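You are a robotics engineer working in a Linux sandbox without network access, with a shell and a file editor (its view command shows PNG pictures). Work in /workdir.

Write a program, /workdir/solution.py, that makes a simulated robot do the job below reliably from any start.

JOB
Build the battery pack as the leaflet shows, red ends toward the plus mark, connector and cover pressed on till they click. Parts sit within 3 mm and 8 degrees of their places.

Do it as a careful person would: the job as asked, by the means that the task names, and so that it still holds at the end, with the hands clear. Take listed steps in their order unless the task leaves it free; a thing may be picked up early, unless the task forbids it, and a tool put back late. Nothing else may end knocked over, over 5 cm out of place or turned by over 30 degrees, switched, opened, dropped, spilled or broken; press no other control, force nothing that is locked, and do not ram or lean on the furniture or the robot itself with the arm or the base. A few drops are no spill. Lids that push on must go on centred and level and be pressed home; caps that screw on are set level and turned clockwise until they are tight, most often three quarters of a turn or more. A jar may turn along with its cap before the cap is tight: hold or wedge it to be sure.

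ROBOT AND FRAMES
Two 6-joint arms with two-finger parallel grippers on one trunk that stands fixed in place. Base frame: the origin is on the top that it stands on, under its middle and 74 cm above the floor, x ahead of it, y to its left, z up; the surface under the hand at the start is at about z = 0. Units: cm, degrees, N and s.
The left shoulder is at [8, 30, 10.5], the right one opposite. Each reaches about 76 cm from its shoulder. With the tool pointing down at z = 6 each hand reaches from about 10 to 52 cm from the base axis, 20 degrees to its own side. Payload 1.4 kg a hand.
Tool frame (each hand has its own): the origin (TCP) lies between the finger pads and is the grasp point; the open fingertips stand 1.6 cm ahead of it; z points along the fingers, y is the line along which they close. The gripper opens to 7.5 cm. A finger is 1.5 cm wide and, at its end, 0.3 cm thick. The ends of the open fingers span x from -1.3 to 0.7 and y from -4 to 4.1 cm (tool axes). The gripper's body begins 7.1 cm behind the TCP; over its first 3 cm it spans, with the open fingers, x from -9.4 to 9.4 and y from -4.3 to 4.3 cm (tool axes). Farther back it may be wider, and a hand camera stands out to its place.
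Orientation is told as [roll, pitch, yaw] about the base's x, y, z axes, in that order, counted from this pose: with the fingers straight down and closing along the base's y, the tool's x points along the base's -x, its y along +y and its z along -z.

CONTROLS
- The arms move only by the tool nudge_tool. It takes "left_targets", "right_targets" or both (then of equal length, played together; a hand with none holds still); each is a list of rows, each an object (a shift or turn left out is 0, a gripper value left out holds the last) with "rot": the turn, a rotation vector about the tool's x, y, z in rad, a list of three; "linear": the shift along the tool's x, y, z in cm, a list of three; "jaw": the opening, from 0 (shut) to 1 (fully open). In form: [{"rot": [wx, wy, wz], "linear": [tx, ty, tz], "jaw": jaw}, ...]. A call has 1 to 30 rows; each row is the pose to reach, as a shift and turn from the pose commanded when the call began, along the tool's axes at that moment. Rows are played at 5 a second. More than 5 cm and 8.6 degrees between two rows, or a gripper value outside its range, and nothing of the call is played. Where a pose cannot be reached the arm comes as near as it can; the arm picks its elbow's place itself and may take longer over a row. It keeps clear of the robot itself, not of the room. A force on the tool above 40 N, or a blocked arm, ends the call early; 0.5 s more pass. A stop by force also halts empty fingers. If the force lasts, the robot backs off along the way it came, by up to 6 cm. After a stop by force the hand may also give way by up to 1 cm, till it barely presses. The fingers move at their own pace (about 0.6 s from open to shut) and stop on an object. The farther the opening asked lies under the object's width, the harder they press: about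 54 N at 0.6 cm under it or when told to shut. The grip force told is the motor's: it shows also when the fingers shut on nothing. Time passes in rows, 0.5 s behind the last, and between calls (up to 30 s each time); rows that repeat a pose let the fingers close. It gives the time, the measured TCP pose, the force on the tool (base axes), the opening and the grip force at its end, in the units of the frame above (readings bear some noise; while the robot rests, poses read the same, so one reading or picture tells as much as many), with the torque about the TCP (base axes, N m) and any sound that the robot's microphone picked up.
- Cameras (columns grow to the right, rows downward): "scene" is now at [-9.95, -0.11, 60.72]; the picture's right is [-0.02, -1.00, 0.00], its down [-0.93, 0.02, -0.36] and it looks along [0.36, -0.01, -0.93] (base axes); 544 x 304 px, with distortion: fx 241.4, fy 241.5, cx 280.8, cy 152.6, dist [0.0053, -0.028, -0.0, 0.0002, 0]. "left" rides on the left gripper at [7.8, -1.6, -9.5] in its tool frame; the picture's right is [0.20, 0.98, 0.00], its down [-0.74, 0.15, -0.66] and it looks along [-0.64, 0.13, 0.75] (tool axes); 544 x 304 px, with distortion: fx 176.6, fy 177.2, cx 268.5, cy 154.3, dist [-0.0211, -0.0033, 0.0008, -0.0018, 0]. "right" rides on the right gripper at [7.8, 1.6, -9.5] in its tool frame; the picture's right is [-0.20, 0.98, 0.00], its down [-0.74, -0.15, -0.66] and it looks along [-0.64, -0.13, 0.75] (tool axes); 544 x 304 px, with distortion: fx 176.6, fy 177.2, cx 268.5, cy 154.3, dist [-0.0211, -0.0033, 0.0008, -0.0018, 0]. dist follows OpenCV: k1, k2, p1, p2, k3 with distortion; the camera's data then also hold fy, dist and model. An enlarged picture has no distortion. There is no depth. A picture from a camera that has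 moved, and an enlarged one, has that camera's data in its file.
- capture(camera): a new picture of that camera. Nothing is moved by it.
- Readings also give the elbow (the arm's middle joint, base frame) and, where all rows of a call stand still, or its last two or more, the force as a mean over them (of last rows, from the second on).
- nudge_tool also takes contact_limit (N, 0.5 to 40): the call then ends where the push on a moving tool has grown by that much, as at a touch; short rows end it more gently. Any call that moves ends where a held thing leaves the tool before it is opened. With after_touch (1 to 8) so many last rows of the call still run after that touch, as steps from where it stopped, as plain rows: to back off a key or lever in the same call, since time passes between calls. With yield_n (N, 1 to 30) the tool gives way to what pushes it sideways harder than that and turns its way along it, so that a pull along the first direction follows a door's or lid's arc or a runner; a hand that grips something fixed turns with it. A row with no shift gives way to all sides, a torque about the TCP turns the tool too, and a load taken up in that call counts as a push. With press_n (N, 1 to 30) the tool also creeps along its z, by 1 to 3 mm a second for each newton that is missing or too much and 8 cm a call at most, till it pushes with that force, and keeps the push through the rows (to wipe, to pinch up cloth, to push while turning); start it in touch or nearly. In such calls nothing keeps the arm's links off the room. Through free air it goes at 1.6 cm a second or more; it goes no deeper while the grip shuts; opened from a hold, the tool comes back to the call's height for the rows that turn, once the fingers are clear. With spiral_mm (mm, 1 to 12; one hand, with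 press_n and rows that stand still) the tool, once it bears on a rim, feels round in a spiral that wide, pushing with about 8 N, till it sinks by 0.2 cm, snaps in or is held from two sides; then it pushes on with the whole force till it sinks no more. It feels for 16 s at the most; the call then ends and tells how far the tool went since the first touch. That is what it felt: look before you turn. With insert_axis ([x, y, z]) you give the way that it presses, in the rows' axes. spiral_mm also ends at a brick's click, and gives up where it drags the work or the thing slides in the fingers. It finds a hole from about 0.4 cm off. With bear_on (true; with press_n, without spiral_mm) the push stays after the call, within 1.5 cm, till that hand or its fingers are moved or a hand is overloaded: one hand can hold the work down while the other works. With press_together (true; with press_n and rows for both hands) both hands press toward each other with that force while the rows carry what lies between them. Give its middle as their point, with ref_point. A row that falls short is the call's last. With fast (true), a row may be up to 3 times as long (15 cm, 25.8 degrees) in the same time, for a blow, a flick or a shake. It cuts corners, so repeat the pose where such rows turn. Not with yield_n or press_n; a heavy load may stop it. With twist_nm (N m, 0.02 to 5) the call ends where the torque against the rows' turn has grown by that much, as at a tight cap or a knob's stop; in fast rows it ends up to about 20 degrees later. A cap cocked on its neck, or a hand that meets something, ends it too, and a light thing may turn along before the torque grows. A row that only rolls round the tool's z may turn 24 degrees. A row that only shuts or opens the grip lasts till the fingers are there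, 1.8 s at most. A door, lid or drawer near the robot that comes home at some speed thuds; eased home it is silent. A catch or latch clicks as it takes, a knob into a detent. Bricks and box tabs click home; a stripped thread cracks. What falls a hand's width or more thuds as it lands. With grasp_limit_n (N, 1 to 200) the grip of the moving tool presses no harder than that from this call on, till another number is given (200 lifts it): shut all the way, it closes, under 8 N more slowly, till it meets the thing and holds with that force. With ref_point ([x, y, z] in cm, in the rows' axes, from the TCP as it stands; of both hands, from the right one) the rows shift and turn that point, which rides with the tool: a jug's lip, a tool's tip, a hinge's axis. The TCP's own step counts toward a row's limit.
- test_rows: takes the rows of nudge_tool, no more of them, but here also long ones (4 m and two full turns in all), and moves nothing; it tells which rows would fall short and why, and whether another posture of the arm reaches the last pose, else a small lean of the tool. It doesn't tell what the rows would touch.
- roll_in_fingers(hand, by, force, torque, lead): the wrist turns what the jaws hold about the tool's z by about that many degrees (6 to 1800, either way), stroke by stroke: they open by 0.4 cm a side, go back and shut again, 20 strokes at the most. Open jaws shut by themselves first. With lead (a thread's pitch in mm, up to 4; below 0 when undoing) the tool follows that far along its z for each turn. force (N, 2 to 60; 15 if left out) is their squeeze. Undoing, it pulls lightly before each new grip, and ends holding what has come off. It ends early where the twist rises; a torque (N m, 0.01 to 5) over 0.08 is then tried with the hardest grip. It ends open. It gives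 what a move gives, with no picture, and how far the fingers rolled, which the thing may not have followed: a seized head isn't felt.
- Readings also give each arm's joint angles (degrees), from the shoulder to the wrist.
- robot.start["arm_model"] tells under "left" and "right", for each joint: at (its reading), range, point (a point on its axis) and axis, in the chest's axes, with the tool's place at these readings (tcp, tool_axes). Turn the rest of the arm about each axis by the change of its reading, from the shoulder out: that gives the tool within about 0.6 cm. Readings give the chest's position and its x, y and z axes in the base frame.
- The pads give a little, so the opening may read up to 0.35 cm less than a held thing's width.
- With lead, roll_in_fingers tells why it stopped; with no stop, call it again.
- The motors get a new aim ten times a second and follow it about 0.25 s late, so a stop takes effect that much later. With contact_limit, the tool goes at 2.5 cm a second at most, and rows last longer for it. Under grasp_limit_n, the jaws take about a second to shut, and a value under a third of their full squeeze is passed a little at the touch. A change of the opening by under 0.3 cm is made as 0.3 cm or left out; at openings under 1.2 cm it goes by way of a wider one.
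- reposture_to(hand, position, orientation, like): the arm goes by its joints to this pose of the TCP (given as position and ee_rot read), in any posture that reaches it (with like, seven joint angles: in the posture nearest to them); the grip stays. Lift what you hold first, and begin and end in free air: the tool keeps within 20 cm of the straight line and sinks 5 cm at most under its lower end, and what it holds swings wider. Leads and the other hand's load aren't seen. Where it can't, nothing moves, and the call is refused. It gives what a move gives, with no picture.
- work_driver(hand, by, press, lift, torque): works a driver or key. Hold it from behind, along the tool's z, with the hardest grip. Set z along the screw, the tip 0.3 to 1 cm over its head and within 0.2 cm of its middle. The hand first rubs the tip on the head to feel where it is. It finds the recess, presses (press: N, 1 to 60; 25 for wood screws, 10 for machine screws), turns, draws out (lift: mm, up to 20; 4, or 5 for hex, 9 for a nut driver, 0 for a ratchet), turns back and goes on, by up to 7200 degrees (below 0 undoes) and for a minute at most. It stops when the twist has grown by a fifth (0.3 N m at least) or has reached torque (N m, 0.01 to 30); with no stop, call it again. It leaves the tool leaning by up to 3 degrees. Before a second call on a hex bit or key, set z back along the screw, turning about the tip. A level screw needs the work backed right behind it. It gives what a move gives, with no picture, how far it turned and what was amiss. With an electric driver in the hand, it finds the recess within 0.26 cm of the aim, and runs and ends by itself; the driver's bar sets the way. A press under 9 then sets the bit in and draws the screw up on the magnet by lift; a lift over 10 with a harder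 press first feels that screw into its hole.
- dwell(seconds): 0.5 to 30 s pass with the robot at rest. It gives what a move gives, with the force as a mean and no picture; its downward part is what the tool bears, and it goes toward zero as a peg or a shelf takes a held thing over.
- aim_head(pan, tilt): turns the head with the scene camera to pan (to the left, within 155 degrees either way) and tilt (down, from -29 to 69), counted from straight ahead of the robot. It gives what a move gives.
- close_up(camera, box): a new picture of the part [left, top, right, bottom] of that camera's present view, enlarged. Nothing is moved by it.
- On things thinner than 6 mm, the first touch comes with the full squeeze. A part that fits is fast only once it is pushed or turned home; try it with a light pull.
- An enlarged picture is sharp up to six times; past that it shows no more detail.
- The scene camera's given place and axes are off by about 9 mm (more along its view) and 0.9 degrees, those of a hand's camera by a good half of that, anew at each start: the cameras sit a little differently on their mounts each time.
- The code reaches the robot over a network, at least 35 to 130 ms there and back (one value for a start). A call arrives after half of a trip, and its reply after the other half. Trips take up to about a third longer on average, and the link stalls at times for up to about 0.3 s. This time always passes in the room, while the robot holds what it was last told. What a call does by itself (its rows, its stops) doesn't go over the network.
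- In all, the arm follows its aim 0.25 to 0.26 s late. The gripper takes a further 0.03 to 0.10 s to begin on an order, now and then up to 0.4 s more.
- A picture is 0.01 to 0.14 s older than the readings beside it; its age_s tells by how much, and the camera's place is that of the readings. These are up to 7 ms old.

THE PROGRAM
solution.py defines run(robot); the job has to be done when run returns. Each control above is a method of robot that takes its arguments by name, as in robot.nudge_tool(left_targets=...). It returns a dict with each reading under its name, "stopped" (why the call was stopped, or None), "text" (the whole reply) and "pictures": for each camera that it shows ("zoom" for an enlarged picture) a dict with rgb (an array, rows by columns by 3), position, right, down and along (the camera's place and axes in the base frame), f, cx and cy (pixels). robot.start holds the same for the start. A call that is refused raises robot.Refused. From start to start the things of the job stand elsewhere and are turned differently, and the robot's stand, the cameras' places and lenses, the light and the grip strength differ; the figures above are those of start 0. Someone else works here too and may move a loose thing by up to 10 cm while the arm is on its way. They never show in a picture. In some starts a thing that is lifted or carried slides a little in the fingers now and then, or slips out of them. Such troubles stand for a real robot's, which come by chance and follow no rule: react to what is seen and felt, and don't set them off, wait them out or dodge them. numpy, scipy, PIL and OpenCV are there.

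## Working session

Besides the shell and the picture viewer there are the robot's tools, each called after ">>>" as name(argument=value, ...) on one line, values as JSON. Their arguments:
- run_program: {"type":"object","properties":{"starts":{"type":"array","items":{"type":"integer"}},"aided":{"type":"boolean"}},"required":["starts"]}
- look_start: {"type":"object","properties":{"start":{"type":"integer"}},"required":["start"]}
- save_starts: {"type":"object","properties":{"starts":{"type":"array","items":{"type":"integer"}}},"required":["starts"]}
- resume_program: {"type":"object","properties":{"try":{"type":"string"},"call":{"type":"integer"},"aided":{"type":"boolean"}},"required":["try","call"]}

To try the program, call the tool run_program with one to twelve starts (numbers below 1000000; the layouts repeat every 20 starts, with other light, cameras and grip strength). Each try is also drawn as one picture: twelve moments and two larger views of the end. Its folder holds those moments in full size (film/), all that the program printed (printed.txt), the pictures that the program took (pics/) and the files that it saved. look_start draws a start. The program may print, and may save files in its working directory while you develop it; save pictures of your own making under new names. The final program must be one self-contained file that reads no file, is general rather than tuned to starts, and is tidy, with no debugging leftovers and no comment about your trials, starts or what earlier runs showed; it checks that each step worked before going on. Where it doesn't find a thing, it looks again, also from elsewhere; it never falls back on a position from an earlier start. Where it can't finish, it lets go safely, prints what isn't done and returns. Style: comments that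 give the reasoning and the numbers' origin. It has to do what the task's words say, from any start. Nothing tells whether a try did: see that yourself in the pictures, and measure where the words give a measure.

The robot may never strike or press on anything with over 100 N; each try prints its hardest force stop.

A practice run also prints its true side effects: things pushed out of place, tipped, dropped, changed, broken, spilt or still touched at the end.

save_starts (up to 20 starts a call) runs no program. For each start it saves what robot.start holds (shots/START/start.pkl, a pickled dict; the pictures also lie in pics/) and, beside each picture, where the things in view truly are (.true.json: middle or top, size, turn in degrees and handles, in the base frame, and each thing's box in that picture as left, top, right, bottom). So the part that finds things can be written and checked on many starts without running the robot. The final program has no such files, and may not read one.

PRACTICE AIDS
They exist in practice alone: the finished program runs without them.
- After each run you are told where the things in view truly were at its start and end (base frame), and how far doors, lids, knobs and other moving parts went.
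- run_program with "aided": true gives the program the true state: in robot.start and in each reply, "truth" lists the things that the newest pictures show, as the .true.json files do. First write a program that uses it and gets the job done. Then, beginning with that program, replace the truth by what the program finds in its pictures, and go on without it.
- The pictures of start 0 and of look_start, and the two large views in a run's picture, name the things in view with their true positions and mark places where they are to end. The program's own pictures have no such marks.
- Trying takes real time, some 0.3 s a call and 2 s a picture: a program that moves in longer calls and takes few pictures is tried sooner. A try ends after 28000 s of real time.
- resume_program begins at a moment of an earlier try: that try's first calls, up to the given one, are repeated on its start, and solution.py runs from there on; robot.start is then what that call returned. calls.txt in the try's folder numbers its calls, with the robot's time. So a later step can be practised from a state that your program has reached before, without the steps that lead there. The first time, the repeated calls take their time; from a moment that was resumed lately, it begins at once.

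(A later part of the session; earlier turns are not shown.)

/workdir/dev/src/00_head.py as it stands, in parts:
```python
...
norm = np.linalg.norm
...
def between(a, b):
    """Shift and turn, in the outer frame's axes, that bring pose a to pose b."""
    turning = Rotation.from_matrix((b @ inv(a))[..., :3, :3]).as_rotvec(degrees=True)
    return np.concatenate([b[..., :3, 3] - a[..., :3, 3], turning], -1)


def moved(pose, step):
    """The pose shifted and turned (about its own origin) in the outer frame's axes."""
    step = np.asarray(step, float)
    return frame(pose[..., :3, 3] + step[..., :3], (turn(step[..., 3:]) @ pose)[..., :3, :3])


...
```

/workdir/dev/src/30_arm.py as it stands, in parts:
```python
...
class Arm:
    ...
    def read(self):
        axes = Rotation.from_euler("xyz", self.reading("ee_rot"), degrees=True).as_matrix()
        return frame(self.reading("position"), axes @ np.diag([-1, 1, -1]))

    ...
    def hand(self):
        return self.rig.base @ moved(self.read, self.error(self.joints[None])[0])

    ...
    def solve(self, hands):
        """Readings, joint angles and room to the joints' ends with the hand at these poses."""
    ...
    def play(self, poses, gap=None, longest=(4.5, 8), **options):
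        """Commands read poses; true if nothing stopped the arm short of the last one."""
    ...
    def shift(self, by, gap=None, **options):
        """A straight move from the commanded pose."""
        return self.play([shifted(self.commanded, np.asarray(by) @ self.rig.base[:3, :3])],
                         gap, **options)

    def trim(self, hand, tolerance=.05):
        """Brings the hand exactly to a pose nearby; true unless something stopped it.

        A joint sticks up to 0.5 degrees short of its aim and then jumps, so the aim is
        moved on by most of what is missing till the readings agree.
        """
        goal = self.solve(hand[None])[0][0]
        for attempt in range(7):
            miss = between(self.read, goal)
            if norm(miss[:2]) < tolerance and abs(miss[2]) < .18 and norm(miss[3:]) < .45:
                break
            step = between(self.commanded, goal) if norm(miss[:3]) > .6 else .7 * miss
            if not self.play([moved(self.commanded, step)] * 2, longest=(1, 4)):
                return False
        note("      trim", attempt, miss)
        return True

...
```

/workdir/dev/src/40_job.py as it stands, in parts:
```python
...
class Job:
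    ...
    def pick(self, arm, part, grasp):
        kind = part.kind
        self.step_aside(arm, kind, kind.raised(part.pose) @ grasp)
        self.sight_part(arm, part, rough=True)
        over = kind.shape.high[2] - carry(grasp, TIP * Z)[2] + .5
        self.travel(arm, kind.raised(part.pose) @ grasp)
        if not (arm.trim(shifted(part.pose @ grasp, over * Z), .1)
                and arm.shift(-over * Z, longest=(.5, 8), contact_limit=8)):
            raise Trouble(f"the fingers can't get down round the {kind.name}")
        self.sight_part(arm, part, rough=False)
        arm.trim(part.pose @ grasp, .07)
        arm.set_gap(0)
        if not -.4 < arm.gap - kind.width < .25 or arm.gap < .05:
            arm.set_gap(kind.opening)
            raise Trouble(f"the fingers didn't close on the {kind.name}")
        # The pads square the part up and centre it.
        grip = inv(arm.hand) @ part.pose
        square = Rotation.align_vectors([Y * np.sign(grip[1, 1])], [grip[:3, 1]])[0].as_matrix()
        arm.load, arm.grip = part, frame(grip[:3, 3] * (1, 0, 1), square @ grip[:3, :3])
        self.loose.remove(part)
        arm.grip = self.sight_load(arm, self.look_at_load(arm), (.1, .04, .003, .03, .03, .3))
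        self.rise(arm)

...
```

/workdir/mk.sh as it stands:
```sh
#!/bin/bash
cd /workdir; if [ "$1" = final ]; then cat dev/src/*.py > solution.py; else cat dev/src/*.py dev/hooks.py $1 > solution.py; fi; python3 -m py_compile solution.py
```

View /tmp/o.png

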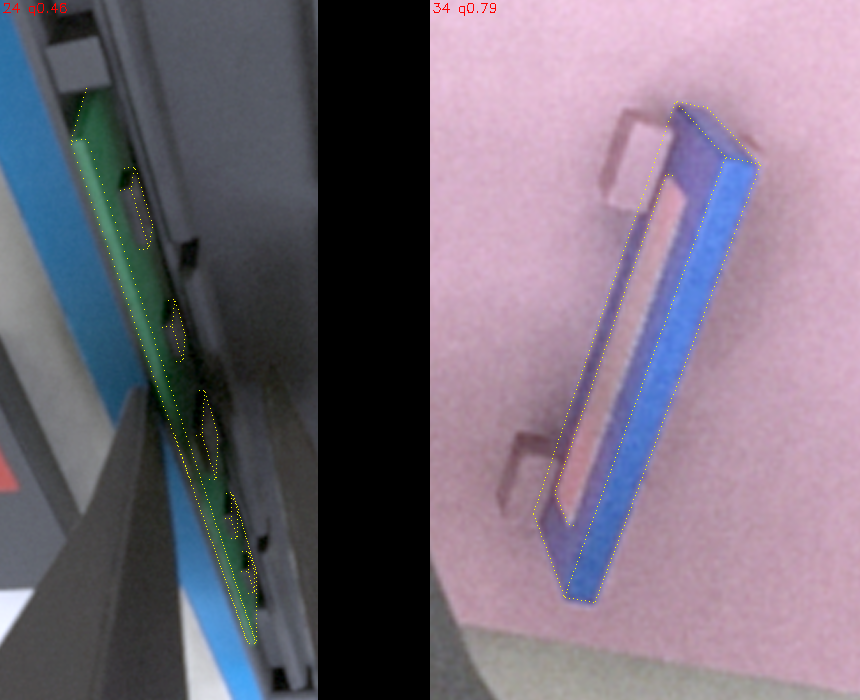

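```bash
cd /workdir/dev; python3 - <<'E'
p='src/30_arm.py';s=open(p).read()
s=s.replace('''            step = between(self.commanded, goal) if norm(miss[:3]) > .6 else .7 * miss
            if not self.play([moved(self.commanded, step)] * 2, longest=(1, 4)):
''','''            lead = np.clip(lead + .7 * miss, -.6, .6) if attempt or norm(miss[:3]) < .6 else 0 * miss
            if not self.play([moved(goal, lead)] * 2, longest=(.8, 4)):
''')
s=s.replace('''        goal = self.solve(hand[None])[0][0]
        for attempt in range(7):''','''        goal = self.solve(hand[None])[0][0]
        lead = between(goal, self.commanded)
        for attempt in range(7):''')
open(p,'w').write(s)
p='src/40_job.py';s=open(p).read()
s=s.replace("and arm.shift(-over * Z, longest=(.5, 8), contact_limit=8)):","and arm.shift(-over * Z, longest=(.4, 8))):")
open(p,'w').write(s)
E
cd ..; cat > res.sh <<'E'
#!/bin/bash
cd /workdir; d=$(basename $(ls -d runs/$1* | tail -1)); echo "_RESUME=('$d',$2)" > /tmp/res.py; [ -n "$3" ] && cat $3 >> /tmp/res.py; ./mk.sh /tmp/res.py; echo $d
E
chmod +x res.sh; ./res.sh 018 66
```

```text
018_start11
```

>>> resume_program(try="runs/018_start11", call=66, aided=true)

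```text
start 11: the program ran to its end; ended at 397 s after 205 calls; force stops 0; side effects: pack plus is still touched; picture: runs/019_start11/film.png
truly, at the start (base frame, cm): battery cell middle [20.9, 22.5, 1.5], turned 90.0 degrees; battery cell middle [20.9, 17.9, 1.5], turned 90.0 degrees; battery cell middle [20.9, 13.3, 1.5], turned 90.0 degrees; battery cell middle [20.9, 8.7, 1.5], turned 90.0 degrees; battery cell middle [20.9, 4.1, 1.5], turned 90.0 degrees; battery cell middle [20.9, -0.5, 1.5], turned 90.0 degrees; blue contact plate middle [20.9, -16.9, 1.4], turned -90.0 degrees; white contact plate middle [20.9, -6.5, 1.4], turned -90.0 degrees; white contact plate middle [20.9, -22.1, 1.4], turned -90.0 degrees; red contact plate middle [20.9, -11.7, 1.4], turned -90.0 degrees; protection board middle [36.1, -25.2, 0.9], turned -128.0 degrees; battery connector middle [27.6, -33.5, 0.8], turned -140.0 degrees; battery cover middle [42.9, 9.9, 0.6], turned -93.0 degrees; lid hinge middle [33.9, 36.0, 1.4], turned 0.0 degrees; lid hinge middle [33.9, 41.0, 1.4], turned 0.0 degrees; coin cell middle [26.4, 33.0, 1.0], turned -90.0 degrees
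truly, at the end (base frame, cm): battery cell middle [20.9, 22.5, 1.5], turned 90.0 degrees; battery cell middle [20.9, 17.9, 1.5], turned 90.0 degrees; battery cell middle [20.9, 13.3, 1.5], turned 90.0 degrees; battery cell middle [20.9, 8.7, 1.5], turned 90.0 degrees; battery cell middle [20.9, 4.1, 1.5], turned 90.0 degrees; battery cell middle [20.9, -0.5, 1.5], turned 90.0 degrees; blue contact plate middle [33.0, 10.6, 2.1], turned 90.0 degrees; white contact plate middle [33.1, -0.4, 2.3], turned -12.0 degrees; white contact plate middle [33.2, -5.7, 3.0], turned -99.0 degrees; red contact plate middle [20.8, -11.6, 1.4], turned -90.0 degrees; protection board middle [35.7, 0.1, 2.1], turned -90.0 degrees; battery connector middle [27.6, -33.5, 0.8], turned -140.0 degrees; battery cover middle [42.9, 9.9, 0.6], turned -93.0 degrees; memory stick middle [19.6, 50.0, 1.0], turned -90.0 degrees; processor middle [26.4, 51.8, 1.0], turned 0.0 degrees; radio card middle [26.4, 45.0, 1.0], turned -90.0 degrees
Trouble("the fingers didn't close on the red plate")
```

```bash
cd /workdir; cat runs/019_start11/notes.txt | grep -v '^  ' | cut -c1-330
```

```text
[66] plan left blue plate [-12.28 -16.84   1.4 ] grasp [0.07 0.   1.88] [ 0.14  0.   -0.99] seat [-0.36 10.65  1.88]
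[66] pick left blue plate t=48
[69]    fit0 sight_part blue plate q0.76 n112 [ 0.14 -0.   -0.13 -0.06  0.24  2.06]
[71]       trim 1 [-0.06 -0.04 -0.14  0.27  0.14  0.06]
[73]    fit1 sight_part blue plate q0.41 n147 [ 0.15  0.07  0.16  0.01 -0.06  0.45]
[80]       trim 6 [ 0.02  0.13 -0.35  0.48  0.19  0.04]
[81]    gap 0 -> 0.26 60.0
[82]    fit2 sight_load blue plate q0.46 n54 [-0.01  0.02  0.    0.01  0.    0.41]
[83] place left blue plate t=60
[86]    fit3 sight_jig jig q0.69 n1080 [ 0.12  0.13 -0.12  0.13  0.74 -0.14]
[86]    fit5 sight_load blue plate q0.35 n46 [ 0.04 -0.    0.14  0.    0.1  -0.  ]
[86]    miss [0.17 0.02 1.95]
[88]       trim 2 [ 0.04 -0.    0.03  0.12 -0.01  0.04]
[89]    fit6 sight_jig jig q0.68 n1044 [-0.07 -0.   -0.04  0.08 -0.01 -0.08]
[89]    fit8 sight_load blue plate q0.47 n45 [ 0.05 -0.    0.12  0.    0.39 -0.  ]
[89]    miss [0.03 0.01 0.01]
[90]    ! nudge_tool the left tool went since the first touch: [0.02, -0.07, 0.02]
[90] left [ 0.03 -0.26  0.03  0.26  1.12  0.3 ]
[91]    fit9 sight_jig jig q0.67 n1021 [-0.01 -0.2  -0.11  0.04 -0.37 -0.14]
[91]    fit11 sight_load blue plate q0.71 n41 [ 0.07 -0.    0.12  0.   -1.32 -0.  ]
[91] left [-0.06 -0.06  0.25  0.21  2.82  0.44]
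[92]    gap 0.99 -> 0.96 0.9
[95]    fit12 sight_jig jig q0.72 n1071 [-0.01 -0.22  0.12 -0.43  0.23 -0.17]
[95]    fit14 place blue plate q0.62 n71 [-0.02  0.1  -0.41 -0.01 -4.86  0.95]
[95] seated blue plate [ 0.02 -0.1  -0.41  0.01  4.86  0.95]
[95] plan left white plate [-12.36  -6.39   1.4 ] grasp [-0.3   0.    1.78] [ 0.  0. -1.] seat [-0.36  3.55  1.88]
[95] pick left white plate t=83
[97]    fit15 sight_part white plate q0.63 n121 [-0.24 -0.27  0.55 -0.02  0.74  0.76]
[105]       trim 6 [ 0.01 -0.01  1.72 -0.15  0.21  0.06]
[107]    fit16 sight_part white plate q0.61 n94 [ 0.03  0.16 -0.18 -0.    0.01  0.02]
[114]       trim 6 [-0.08  0.17  0.98  0.56  0.3  -0.11]
[115]    gap 0 -> 0.3 59.8
[116]    fit17 sight_load white plate q0.55 n66 [ 0.02 -0.02  0.   -0.    0.   -0.9 ]
[117] place left white plate t=96
[119]    fit18 sight_jig jig q0.66 n1786 [ 0.07  0.18 -0.02  0.25  0.23  0.05]
[119]    fit20 sight_load white plate q0.92 n60 [ 0.03 -0.    0.04 -0.01 -1.47  0.02]
[119]    miss [0.28 0.79 0.43]
[126]       trim 6 [-0.31  0.73  0.46  1.72  1.26  0.06]
[127]    fit21 sight_jig jig q0.68 n1657 [ 0.05 -0.01 -0.05  0.05  0.07  0.11]
[127]    fit23 sight_load white plate q0.90 n60 [ 0.03 -0.    0.04 -0.01 -1.38  0.02]
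[127]    miss [0.3  0.78 0.48]
[134]       trim 6 [-0.24  0.72  0.44  1.96  1.02  0.07]
[135]    fit24 sight_jig jig q0.68 n1662 [-0.03 -0.01 -0.03  0.02 -0.04 -0.1 ]
[135]    fit26 sight_load white plate q0.92 n60 [ 0.03 -0.    0.04 -0.01 -1.52  0.02]
[135]    miss [0.3  0.77 0.47]
[142]       trim 6 [-0.23  0.74  0.36  2.09  1.1   0.08]
[143]    fit27 sight_jig jig q0.68 n1659 [-0.02 -0.01  0.04  0.09  0.11 -0.05]
[143]    fit29 sight_load white plate q0.92 n60 [ 0.03 -0.    0.04 -0.01 -1.38  0.02]
[143]    miss [0.3  0.77 0.48]
[150]       trim 6 [-0.27  0.69  0.4   2.17  1.03  0.03]
[151]    fit30 sight_jig jig q0.68 n1664 [-0.06 -0.01  0.   -0.06  0.16 -0.09]
[151]    fit32 sight_load white plate q0.92 n60 [ 0.03 -0.    0.03 -0.01 -1.37  0.02]
[151]    miss [0.3  0.77 0.48]
[158]       trim 6 [-0.27  0.7   0.39  2.22  1.29  0.04]
[159]    fit33 sight_jig jig q0.68 n1660 [0.01 0.   0.   0.03 0.05 0.01]
[159]    fit35 sight_load white plate q0.92 n60 [ 0.03 -0.    0.04 -0.01 -1.39  0.02]
[159]    miss [0.3  0.76 0.48]
[166]       trim 6 [-0.27  0.73  0.4   2.15  1.26  0.05]
[167]    ! nudge_tool the left tool went since the first touch: [0.02, 0.0, -0.01]
[167] left [ 0.29 -0.77  0.83 -2.15 -0.36 -0.38]
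[168]    fit36 sight_jig jig q0.67 n1791 [ 0.   -0.04 -0.07  0.02  0.1   0.01]
[168]    fit38 sight_load white plate q0.92 n60 [ 0.03 -0.    0.04 -0.01 -1.48  0.02]
[168] left [ 0.31 -0.74  0.96 -2.18 -1.89 -0.34]
[169]    gap 0.99 -> 1.0 0.2
[172]    fit39 sight_jig jig q0.62 n1655 [ 0.02 -0.11  0.08 -0.21  0.26 -0.07]
[172]    fit41 place white plate q0.17 n101 [ -0.01  -0.02   0.44   0.   -12.4   -0.02]
[172] seated white plate [ -0.01  -0.02   0.44   0.   -12.4   -0.02]
[172] plan right white plate [-12.46 -22.01   1.4 ] grasp [-0.3   0.    1.78] [ 0.  0. -1.] seat [-0.36 -3.55  1.88]
[172] pick right white plate t=150
[172] park t=150
[175]    fit42 sight_part white plate q0.56 n124 [ 0.14 -0.18  0.47 -0.01 -0.31  2.39]
[183]       trim 6 [-0.07 -0.05  0.77  1.84 -0.32  0.08]
[185]    fit43 sight_part white plate q0.39 n147 [ 0.34  0.09  0.38 -0.01  0.06  0.75]
[192]       trim 6 [ 0.02  0.02  0.81  1.99 -0.54  0.12]
[193]    gap 0 -> 0.26 59.9
[194]    fit44 sight_load white plate q0.49 n70 [ 0.04 -0.19 -0.   -0.01  0.    0.08]
[195] place right white plate t=165
[197]    fit45 sight_jig jig q0.64 n1565 [ 0.04  0.28 -0.03  0.33  0.81  0.27]
[197]    fit47 sight_load white plate q0.62 n56 [ 0.24  0.    0.02 -0.   -0.01 -0.01]
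[197]    miss [0.35 2.81 0.88]
[204]       trim 6 [ 0.28  2.52 -0.72  5.68 -1.43 -0.12]
[205]    fit48 sight_jig jig q0.66 n1576 [-0.03  0.04 -0.11  0.02  0.06  0.08]
[205]    fit50 sight_load white plate q0.61 n57 [ 0.22 -0.   -0.05  0.   -1.19 -0.01]
[205]    miss [0.32 2.82 0.83]
[212]       trim 6 [ 0.25  2.53 -0.81  6.04 -1.32 -0.08]
[213]    fit51 sight_jig jig q0.64 n1600 [-0.    0.01  0.    0.    0.1  -0.06]
[213]    fit53 sight_load white plate q0.62 n56 [ 0.22 -0.   -0.   -0.    1.25 -0.01]
[213]    miss [0.3  2.81 0.81]
[220]       trim 6 [ 0.25  2.53 -0.8   6.05 -1.24 -0.15]
[221]    fit54 sight_jig jig q0.66 n1580 [-0.   -0.01 -0.01  0.   -0.02  0.01]
[221]    fit56 sight_load white plate q0.64 n56 [ 0.22 -0.   -0.01  0.   -0.07 -0.01]
[221]    miss [0.31 2.81 0.8 ]
[228]       trim 6 [ 0.27  2.52 -0.81  5.83 -1.24 -0.13]
[229]    fit57 sight_jig jig q0.65 n1580 [ 0.    0.01  0.02 -0.02  0.06  0.  ]
[229]    fit59 sight_load white plate q0.64 n56 [ 0.21 -0.   -0.    0.    0.62 -0.01]
[229]    miss [0.32 2.8  0.79]
[236]       trim 6 [ 0.29  2.51 -0.81  5.8  -1.2  -0.12]
[237]    fit60 sight_jig jig q0.65 n1581 [-0.02  0.02  0.01  0.04 -0.04  0.04]
[237]    fit62 sight_load white plate q0.64 n56 [ 0.21 -0.    0.    0.    0.55 -0.01]
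[237]    miss [0.32 2.8  0.77]
[244]       trim 6 [ 0.27  2.53 -0.79  5.96 -1.29 -0.09]
[245]    ! nudge_tool the right tool went since the first touch: [0.11, -0.06, 0.03]
[245] left [-0.09 -2.74  2.06  1.87  0.38 -0.94]
[246]    fit63 sight_jig jig q0.64 n1597 [ 0.08 -0.11 -0.05 -0.55 -0.01  0.05]
[246]    fit65 sight_load white plate q0.53 n53 [-0.06 -0.   -0.1   0.   -5.69  0.  ]
[246] left [-0.09 -2.61  2.06  2.49  6.09 -0.88]
[247]    gap 0.99 -> 0.93 0.0
[250]    fit66 sight_jig jig q0.62 n1794 [-0.04  0.08  0.07  0.23  0.33  0.03]
[250]    fit68 place white plate q0.33 n36 [-0.03  0.08  0.01  0.    0.37 -0.46]
[250] seated white plate [ 0.03 -0.08  0.01 -0.   -0.37 -0.46]
[250] plan right red plate [-12.34 -11.63   1.4 ] grasp [-0.3   0.    1.78] [ 0.  0. -1.] seat [ -0.36 -10.65   1.88]
[250] pick right red plate t=216
[252]    fit69 sight_part red plate q0.43 n98 [ 0.05 -0.05 -0.27 -0.01  0.19 -1.49]
[260]       trim 6 [-0.19  0.63  0.44  2.69  0.44 -0.39]
[262]    fit70 sight_part red plate q0.38 n71 [-0.1   0.24 -0.03 -0.   -0.   -1.19]
[269]       trim 6 [-0.21  0.73 -0.63  1.76  0.63 -0.75]
[270]    gap 0 -> 0.0 44.5
[271]    gap 1.69 -> 1.7 0.1
[271] Traceback (most recent call last):
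<run_path>.Trouble: the fingers didn't close on the red plate

[271] end t=231
```

```bash
cd /workdir && ls dev dev/src && wc -l dev/src/*.py && cat dev/src/00_head.py dev/src/10_shapes.py
```

```text
dev:
ba0.pkl
ba0.py
ba1.pkl
ba1.py
ba1_pre.pkl
calls.py
col.py
cs.pkl
exp0.py
fing.pkl
fing.py
fing2.pkl
fing2.py
hooks.py
kin1.py
lib.py
model.py
ov.py
parts0.pkl
parts0.py
parts1.py
parts2.py
parts3.pkl
parts3.py
parts4.py
sba.py
src
survey.py
surveys.pkl
t1.py
t2.py
t3.py
t4.py
t5.py
t6.py
t7.py
tomo.py
tools.py

dev/src:
00_head.py
10_shapes.py
20_vision.py
25_search.py
30_arm.py
40_job.py
   76 dev/src/00_head.py
  249 dev/src/10_shapes.py
  235 dev/src/20_vision.py
  162 dev/src/25_search.py
  266 dev/src/30_arm.py
  392 dev/src/40_job.py
 1380 total
"""Builds the battery pack: board, four contact plates, six cells, connector, cover.

The seats leave about half a millimetre of play and the arms are read some millimetres
wrong, so nothing is placed by the readings alone. Shape models of the jig and the parts
are fitted to the edges in enlarged pictures; the hand camera then tells where the held
part stands over its seat, and the arm is corrected until both agree.

All poses are 4 x 4 matrices in the jig's frame: origin on the table under the middle of
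the case, z up, y along the case toward the minus mark. Units: cm, degrees, N.
"""
import functools
import itertools
import re

import cv2
import numpy as np
from scipy.optimize import linear_sum_assignment
from scipy.spatial import ConvexHull
from scipy.spatial.transform import Rotation

X, Y, Z = np.eye(3)
HERE = np.eye(4)
inv = np.linalg.inv
norm = np.linalg.norm


# ---------------------------------------------------------------------------- geometry

def frame(at=(0, 0, 0), axes=np.eye(3)):
    """The pose (or stack of poses) with this origin and these axes as columns."""
    pose = np.tile(np.eye(4), np.broadcast_shapes(np.shape(at)[:-1], np.shape(axes)[:-2]) + (1, 1))
    pose[..., :3, :3], pose[..., :3, 3] = axes, at
    return pose


def turn(vector):
    """The pose that turns by this rotation vector."""
    return frame(axes=Rotation.from_rotvec(np.radians(vector)).as_matrix())


def carry(pose, points):
    """Points of a pose's frame, told in the frame around it."""
    if pose.ndim == 3:
        return points @ pose[:, :3, :3].transpose(0, 2, 1) + pose[:, None, :3, 3]
    return points @ pose[:3, :3].T + pose[:3, 3]


def shifted(pose, by):
    """The pose moved by a vector of the frame around it."""
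    return frame(by) @ pose


def displaced(step, pivot):
    """The motion that shifts by step[:3] and turns by step[3:], in and about a pivot pose."""
    return pivot @ frame(step[:3]) @ turn(step[3:]) @ inv(pivot)


def between(a, b):
    """Shift and turn, in the outer frame's axes, that bring pose a to pose b."""
    turning = Rotation.from_matrix((b @ inv(a))[..., :3, :3]).as_rotvec(degrees=True)
    return np.concatenate([b[..., :3, 3] - a[..., :3, 3], turning], -1)


def moved(pose, step):
    """The pose shifted and turned (about its own origin) in the outer frame's axes."""
    step = np.asarray(step, float)
    return frame(pose[..., :3, 3] + step[..., :3], (turn(step[..., 3:]) @ pose)[..., :3, :3])


def unit(v):
    return v / np.maximum(norm(v, axis=-1, keepdims=True), 1e-9)


def angle(a, b):
    return np.degrees(np.arccos(np.clip(unit(a) @ unit(b), -1, 1)))


# ------------------------------------------------------------------------------ shapes

# Colours of upward faces as the cameras show them, with the table counted as 1, 1, 1.
TABLE, WHITE, STEEL = (1, 1, 1), (1.15, 1.2, 1.3), (1, 1, 1.05)
BLACK, DARK, PINK = (.33, .34, .38), (.2, .2, .22), (1.08, .84, 1.01)
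JIG_BLUE, BLUE, RED = (.2, .6, 1), (.35, .5, 1.04), (1.02, .32, .31)
TEAL, GREEN, YELLOW = (.32, .85, .85), (.33, .58, .44), (1.15, .88, .25)


class Solid:
    """A convex piece of one colour, its edges rounded by radius.

    A print lies flat on another piece and hides nothing; a plain piece shows its outline only.
    """

    def __init__(self, corners, colour, radius=0., is_print=False, plain=False):
        corners = np.array(corners, float)
        self.corners, self.colour = corners, np.array(colour, float)
        self.radius, self.is_print, self.plain = radius, is_print, plain or is_print
        hull = ConvexHull(corners)
        _, first, face = np.unique(np.round(hull.equations, 4) + 0., axis=0,
                                   return_index=True, return_inverse=True)
        self.planes, face = hull.equations[first], face.ravel()
        self.triangles, self.normals = corners[hull.simplices], hull.equations[:, :3]
        self.edges = []         # both ends and the normals of both faces
        for i, (triangle, neighbours) in enumerate(zip(hull.simplices, hull.neighbors)):
            for k, j in enumerate(neighbours):
                if face[i] < face[j]:
                    self.edges.append([*corners[np.delete(triangle, k)],
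                                       self.planes[face[i], :3], self.planes[face[j], :3]])


def box(x, y, z, colour, **options):
    return Solid(list(itertools.product(x, y, z)), colour, **options)


def centred(size, colour, **options):
    return box(*[(-s / 2, s / 2) for s in size], colour, **options)


def prism(axis, span, middle, radius, colour, sides=24, **options):
    """A cylinder along one axis; middle holds its other two coordinates."""
    ring = [(middle[0] + radius * np.cos(a), middle[1] + radius * np.sin(a))
            for a in np.linspace(0, 2 * np.pi, sides, endpoint=False)]
    return Solid([np.insert(p, axis, s) for p in ring for s in span], colour, **options)


def rod(a, b, radius):
    """A rough cylinder between two points."""
    along = unit(np.subtract(b, a))
    across = unit(np.cross(along, (.6, .7, .4)))
    ring = radius * Rotation.from_rotvec(np.arange(8)[:, None] * np.pi / 4 * along).apply(across)
    return Solid(np.vstack([a + ring, b + ring]), BLACK)


class Shape:
    """A rigid thing made of solids."""

    def __init__(self, solids):
        self.solids, self.bulk = solids, [s for s in solids if not s.is_print]
        corners = np.vstack([s.corners for s in self.bulk])
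        self.low, self.high = corners.min(0), corners.max(0)
        self.size = self.high - self.low
        self.box = np.array(list(itertools.product(*zip(self.low, self.high))))
        most = max(len(s.planes) for s in self.bulk)
        self.planes = np.array([np.resize(s.planes, (most, 4)) for s in self.bulk], np.float32)
        self.colours = np.array([s.colour for s in self.bulk])
        ordered = self.bulk + [s for s in solids if s.is_print]
        self.edges = np.array([e for s in ordered for e in s.edges])
        self.owner = np.array([i for i, s in enumerate(ordered) for _ in s.edges])
        self.edge_colour = np.array([s.colour for s in ordered])[self.owner]
        self.edge_radius = np.array([s.radius for s in ordered])[self.owner]
        self.edge_plain = np.array([s.plain for s in ordered])[self.owner]

    def skin(self):
        """Points spread evenly over the outside: places, normals, colours, area of each."""
        triangles = np.vstack([s.triangles for s in self.solids])
        normals = np.vstack([s.normals for s in self.solids])
        colours = np.array([s.colour for s in self.solids for _ in s.triangles])
        sides = triangles[:, 1:] - triangles[:, :1]
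        areas = np.cumsum(norm(np.cross(sides[:, 0], sides[:, 1]), axis=1)) / 2
        count = 900
        face = np.searchsorted(areas, (np.arange(count) + .5) / count * areas[-1])
        share = np.arange(count)[:, None] * (.7549, .5698) % 1         # an even sequence
        share = np.where(share.sum(1, keepdims=True) > 1, 1 - share, share)
        points = triangles[face, 0] + np.einsum("nk,nki->ni", share, sides[face])
        lifted = np.c_[points + .002 * normals[face], np.ones(count)]
        bare = np.all([(lifted @ s.planes.T).max(1) > 0 for s in self.solids], 0)
        return points[bare], normals[face][bare], colours[face][bare], areas[-1] / count

    def clearance(self, pose, points, far=3.):
        """How far points lie outside the shape; from `far` on, outside its box."""
        local = carry(inv(pose), points)
        room = np.maximum(self.low - local, local - self.high).max(-1)
        near = room < far
        inside = local[near].astype(np.float32)
        room[near] = np.min([(inside @ s[:, :3].T + s[:, 3]).max(1) for s in self.planes], 0)
        return room

    def cast(self, pose, eye, rays, skip=None):
        """Distance, colour and normal where rays meet the shape; skip names a solid for each ray."""
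        depth, (colour, normal) = np.full(len(rays), np.inf), np.zeros((2, len(rays), 3))
        eye, rays = carry(inv(pose), eye), rays @ pose[:3, :3] + 1e-9
        ends = (np.array([self.low, self.high])[:, None] - eye) / rays
        near = np.flatnonzero(np.maximum(ends.min(0).max(1), 0) <= ends.max(0).min(1))
        if not len(near):
            return depth, colour, normal
        solids, faces, _ = self.planes.shape
        flat = self.planes.transpose(1, 0, 2).reshape(-1, 4)
        slope = (flat[:, :3] @ rays[near].T.astype(np.float32)).reshape(faces, solids, -1)
        slope[slope == 0] = 1e-9
        meet = -(flat @ np.append(eye, 1).astype(np.float32)).reshape(faces, solids, 1) / slope
        entries = np.where(slope < 0, meet, -np.inf)
        enter, leave = entries.max(0), np.where(slope > 0, meet, np.inf).min(0)
        enter[(enter > leave) | (enter < 0)] = np.inf
        index = np.arange(len(near))
        if skip is not None:
            own = skip[near] < solids
            enter[skip[near][own], index[own]] = np.inf
        solid = enter.argmin(0)
        normal[near] = self.planes[solid, entries[:, solid, index].argmax(0), :3] @ pose[:3, :3].T
        depth[near], colour[near] = enter[solid, index], self.colours[solid]
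        return depth, colour, normal


def lit(colour, normal, rays=None, ground=None):
    """The light comes from above: upright faces show about half as bright. Seen at a
    grazing angle a face mirrors the shaded ground behind it (Schlick's rule)."""
    colour = colour * (.5 + .5 * np.clip(normal[:, 2:], -.3, 1))
    if ground is None:
        return colour
    mirrored = (1 - np.abs(np.sum(normal * rays, 1, keepdims=True))) ** 5
    return colour + mirrored * (.8 * ground - colour)


# The jig and the case, measured from enlarged pictures taken all round them.
JIG_TOP, FLOOR, RIM = .8, .98, 1.88
RIB_X, CHANNEL_PITCH, PLATE_PITCH = -.372, 2.2, 7.1
BOARD_X, SOCKET_Y, SOCKET_RIM = 2.4, -12.35, 1.48


def rib(x, y, top=RIM, lead=(1, 1, 1, 1)):
    """A wall of the case, with a lead-in of 0.09 x 0.14 on its -x, +x, -y, +y sides."""
    x, y, cut = sorted(x), sorted(y), .09 * np.array(lead)
    crest = (x[0] + cut[0], x[1] - cut[1]), (y[0] + cut[2], y[1] - cut[3]), (top,)
    return Solid([*itertools.product(x, y, (FLOOR, top - .14)), *itertools.product(*crest)], BLACK)


def jig_shape():
    ink = (JIG_TOP, JIG_TOP + .003)
    solids = [box((-5.08, 4.35), (-14.49, 14.49), (0, JIG_TOP), JIG_BLUE, radius=.2, plain=True),
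              box((-4.77, -3.37), (-11.453, -9.853), ink, RED, is_print=True),
              box((-3.946, -3.546), (10.257, 11.091), ink, WHITE, is_print=True),
              box((-2.95, 2.95), (-13.25, 11.2), (JIG_TOP, FLOOR), BLACK),
              box((1.975, 2.105), (-10.9, 10.9), (FLOOR, 1.66), BLACK)]
    solids += [prism(2, ink, (x, y), .304, STEEL, sides=16, is_print=True)
               for x in (-4.518, 3.785) for y in (-13.92, 13.92)]
    for x in RIB_X + CHANNEL_PITCH * np.arange(-1, 2):
        for y in PLATE_PITCH * np.arange(-1, 2):
            solids.append(rib((x - .154, x + .154), (y - 3.312, y + 3.312)))
    for s in (-1, 1):
        inward = (s > 0, s < 0)
        solids += [rib((2.7 * s, 2.95 * s), (-11.2, 11.2), lead=inward + (0, 0)),
                   rib((-2.7, 2.7), (10.9 * s, 11.2 * s), lead=(0, 0) + inward),
                   rib((2.105, 2.7), (6.06 * s, 6.675 * s), lead=(0, 0) + inward)]
        for t in (-1, 1):
            solids += [rib((1.2 * s, 1.8 * s), SOCKET_Y + t * np.array([.636, .848]),
                           SOCKET_RIM, (0, 0, t > 0, t < 0)),
                       rib((1.835 * s, 2.047 * s), SOCKET_Y + t * np.array([.3, .6]),
                           SOCKET_RIM, inward + (0, 0))]
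    return Shape(solids)


# Every part has its origin in its middle, x along its length and z up as it is built in;
# the fingers close along its y. The red end of a cell and of the cover is at +x.

def board_shape():
    chips = [box((x - w / 2, x + w / 2), (-.225, .225), (-h / 2, h / 2), DARK, radius=.02)
             for x, w, h in ((0, 1.2, 1), (2.4, .7, .6), (-2.4, .7, .6), (4.5, .9, .5), (-4.5, .9, .5))]
    return Shape([centred((12, .2, 1.8), GREEN, radius=.03), *chips])


def plate_shape(colour):
    return Shape([centred((4.5, .34, 1.8), colour, radius=.04),
                  centred((3.4, .39, .7), STEEL, plain=True)])


def cell_shape():
    return Shape([prism(0, (-3.2, 2.1), (0, 0), .886, TEAL),
                  prism(0, (2.1, 3.145), (0, 0), .886, RED),
                  prism(0, (3.145, 3.25), (0, 0), .38, STEEL, plain=True),
                  prism(0, (-3.22, -3.2), (0, 0), .65, STEEL, plain=True)])


def connector_shape():
    slots = [box((x - .046, x + .046), (-.44, .44), (.8, .805), DARK, is_print=True)
             for x in .45 * np.arange(-3, 4)]
    return Shape([centred((3.6, 1.2, 1.6), YELLOW, radius=.1, plain=True), *slots])


def cover_shape():
    return Shape([centred((22.4, 5.89, 1.2), BLACK, radius=.04, plain=True),
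                  box((-8, 4.03), (-2.005, 2.005), (.6, .605), WHITE, is_print=True),
                  box((8.02, 10.03), (-2.51, 2.51), (.6, .605), RED, is_print=True)])


JIG = jig_shape()
TABLE_TOP = Shape([box((-200, 200), (-200, 200), (-1, 0), TABLE)]), HERE


# The hand in its tool frame, measured from its own camera's pictures at several openings.
TIP, TIP_X = 1.6, (-.85, .25)


def finger_section(side, gap, height, inner, outer):
    """Corners of a finger at a height over its tip; the far edge leans back by 41 degrees."""
    return [(x, side * (gap / 2 + y + .03 * height), TIP - height)
            for x in (TIP_X[0] - .87 * height, TIP_X[1] + .01 * height) for y in (inner, outer)]


@functools.lru_cache(64)
def fingers_shape(gap):
    solids = []
    for side in (-1, 1):
        for start, end, radius in (((.08, 0, .15), (6.6, 0, .15), 0),               # pad
                                   ((0, .1, .31), (6.6, .1, 1.23), .07),            # blade
                                   ((2.76, .12, .7), (6.6, .12, 2.15), .07)):       # root
            solids.append(Solid(finger_section(side, gap, *start) + finger_section(side, gap, *end),
                                BLACK, radius=radius, plain=True))
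    return Shape(solids)


def hand_points(gap):
    """Points on the fingers' outside, and on the gripper's body, camera and wrist."""
    fingers = [np.linspace(*finger_section(side, gap, height, 0, thick)[1::2], 5)
               for side in (-1, 1) for height, thick in ((0, .31), (.6, .41), (1.2, .52), (2, .65),
                                                         (2.76, .78), (4.5, 1.4), (6.6, 2.15))]
    ring = turn(np.arange(0, 360, 30)[:, None] * Z)[:, :3, 0]
    body = [ring * radius + (-4.4, 0, z) for radius, z in ((5, -7.1), (5.5, -12), (7, -17), (5, -24))]
    body.append(list(itertools.product((-9.4, .6, 6.5, 9.4), (-3.5, 0, 3.5), (-7.6, -11))))
    return np.vstack(fingers), np.vstack(body)


# The head's mast and the arms' feet, in the base frame.
ROBOT = Shape([prism(2, (0, 1.5), (0, 0), 5.7, BLACK, 12), rod((0, 0, 0), (-4, 0, 30), 3.6),
               *[rod((6, y, 0), (6, y, 14), 5.5) for y in (-30, 30)],
               *[box((2.3, 9.7), (y - 10.2, y + 10.2), (0, .8), BLACK) for y in (-30, 30)]])
```

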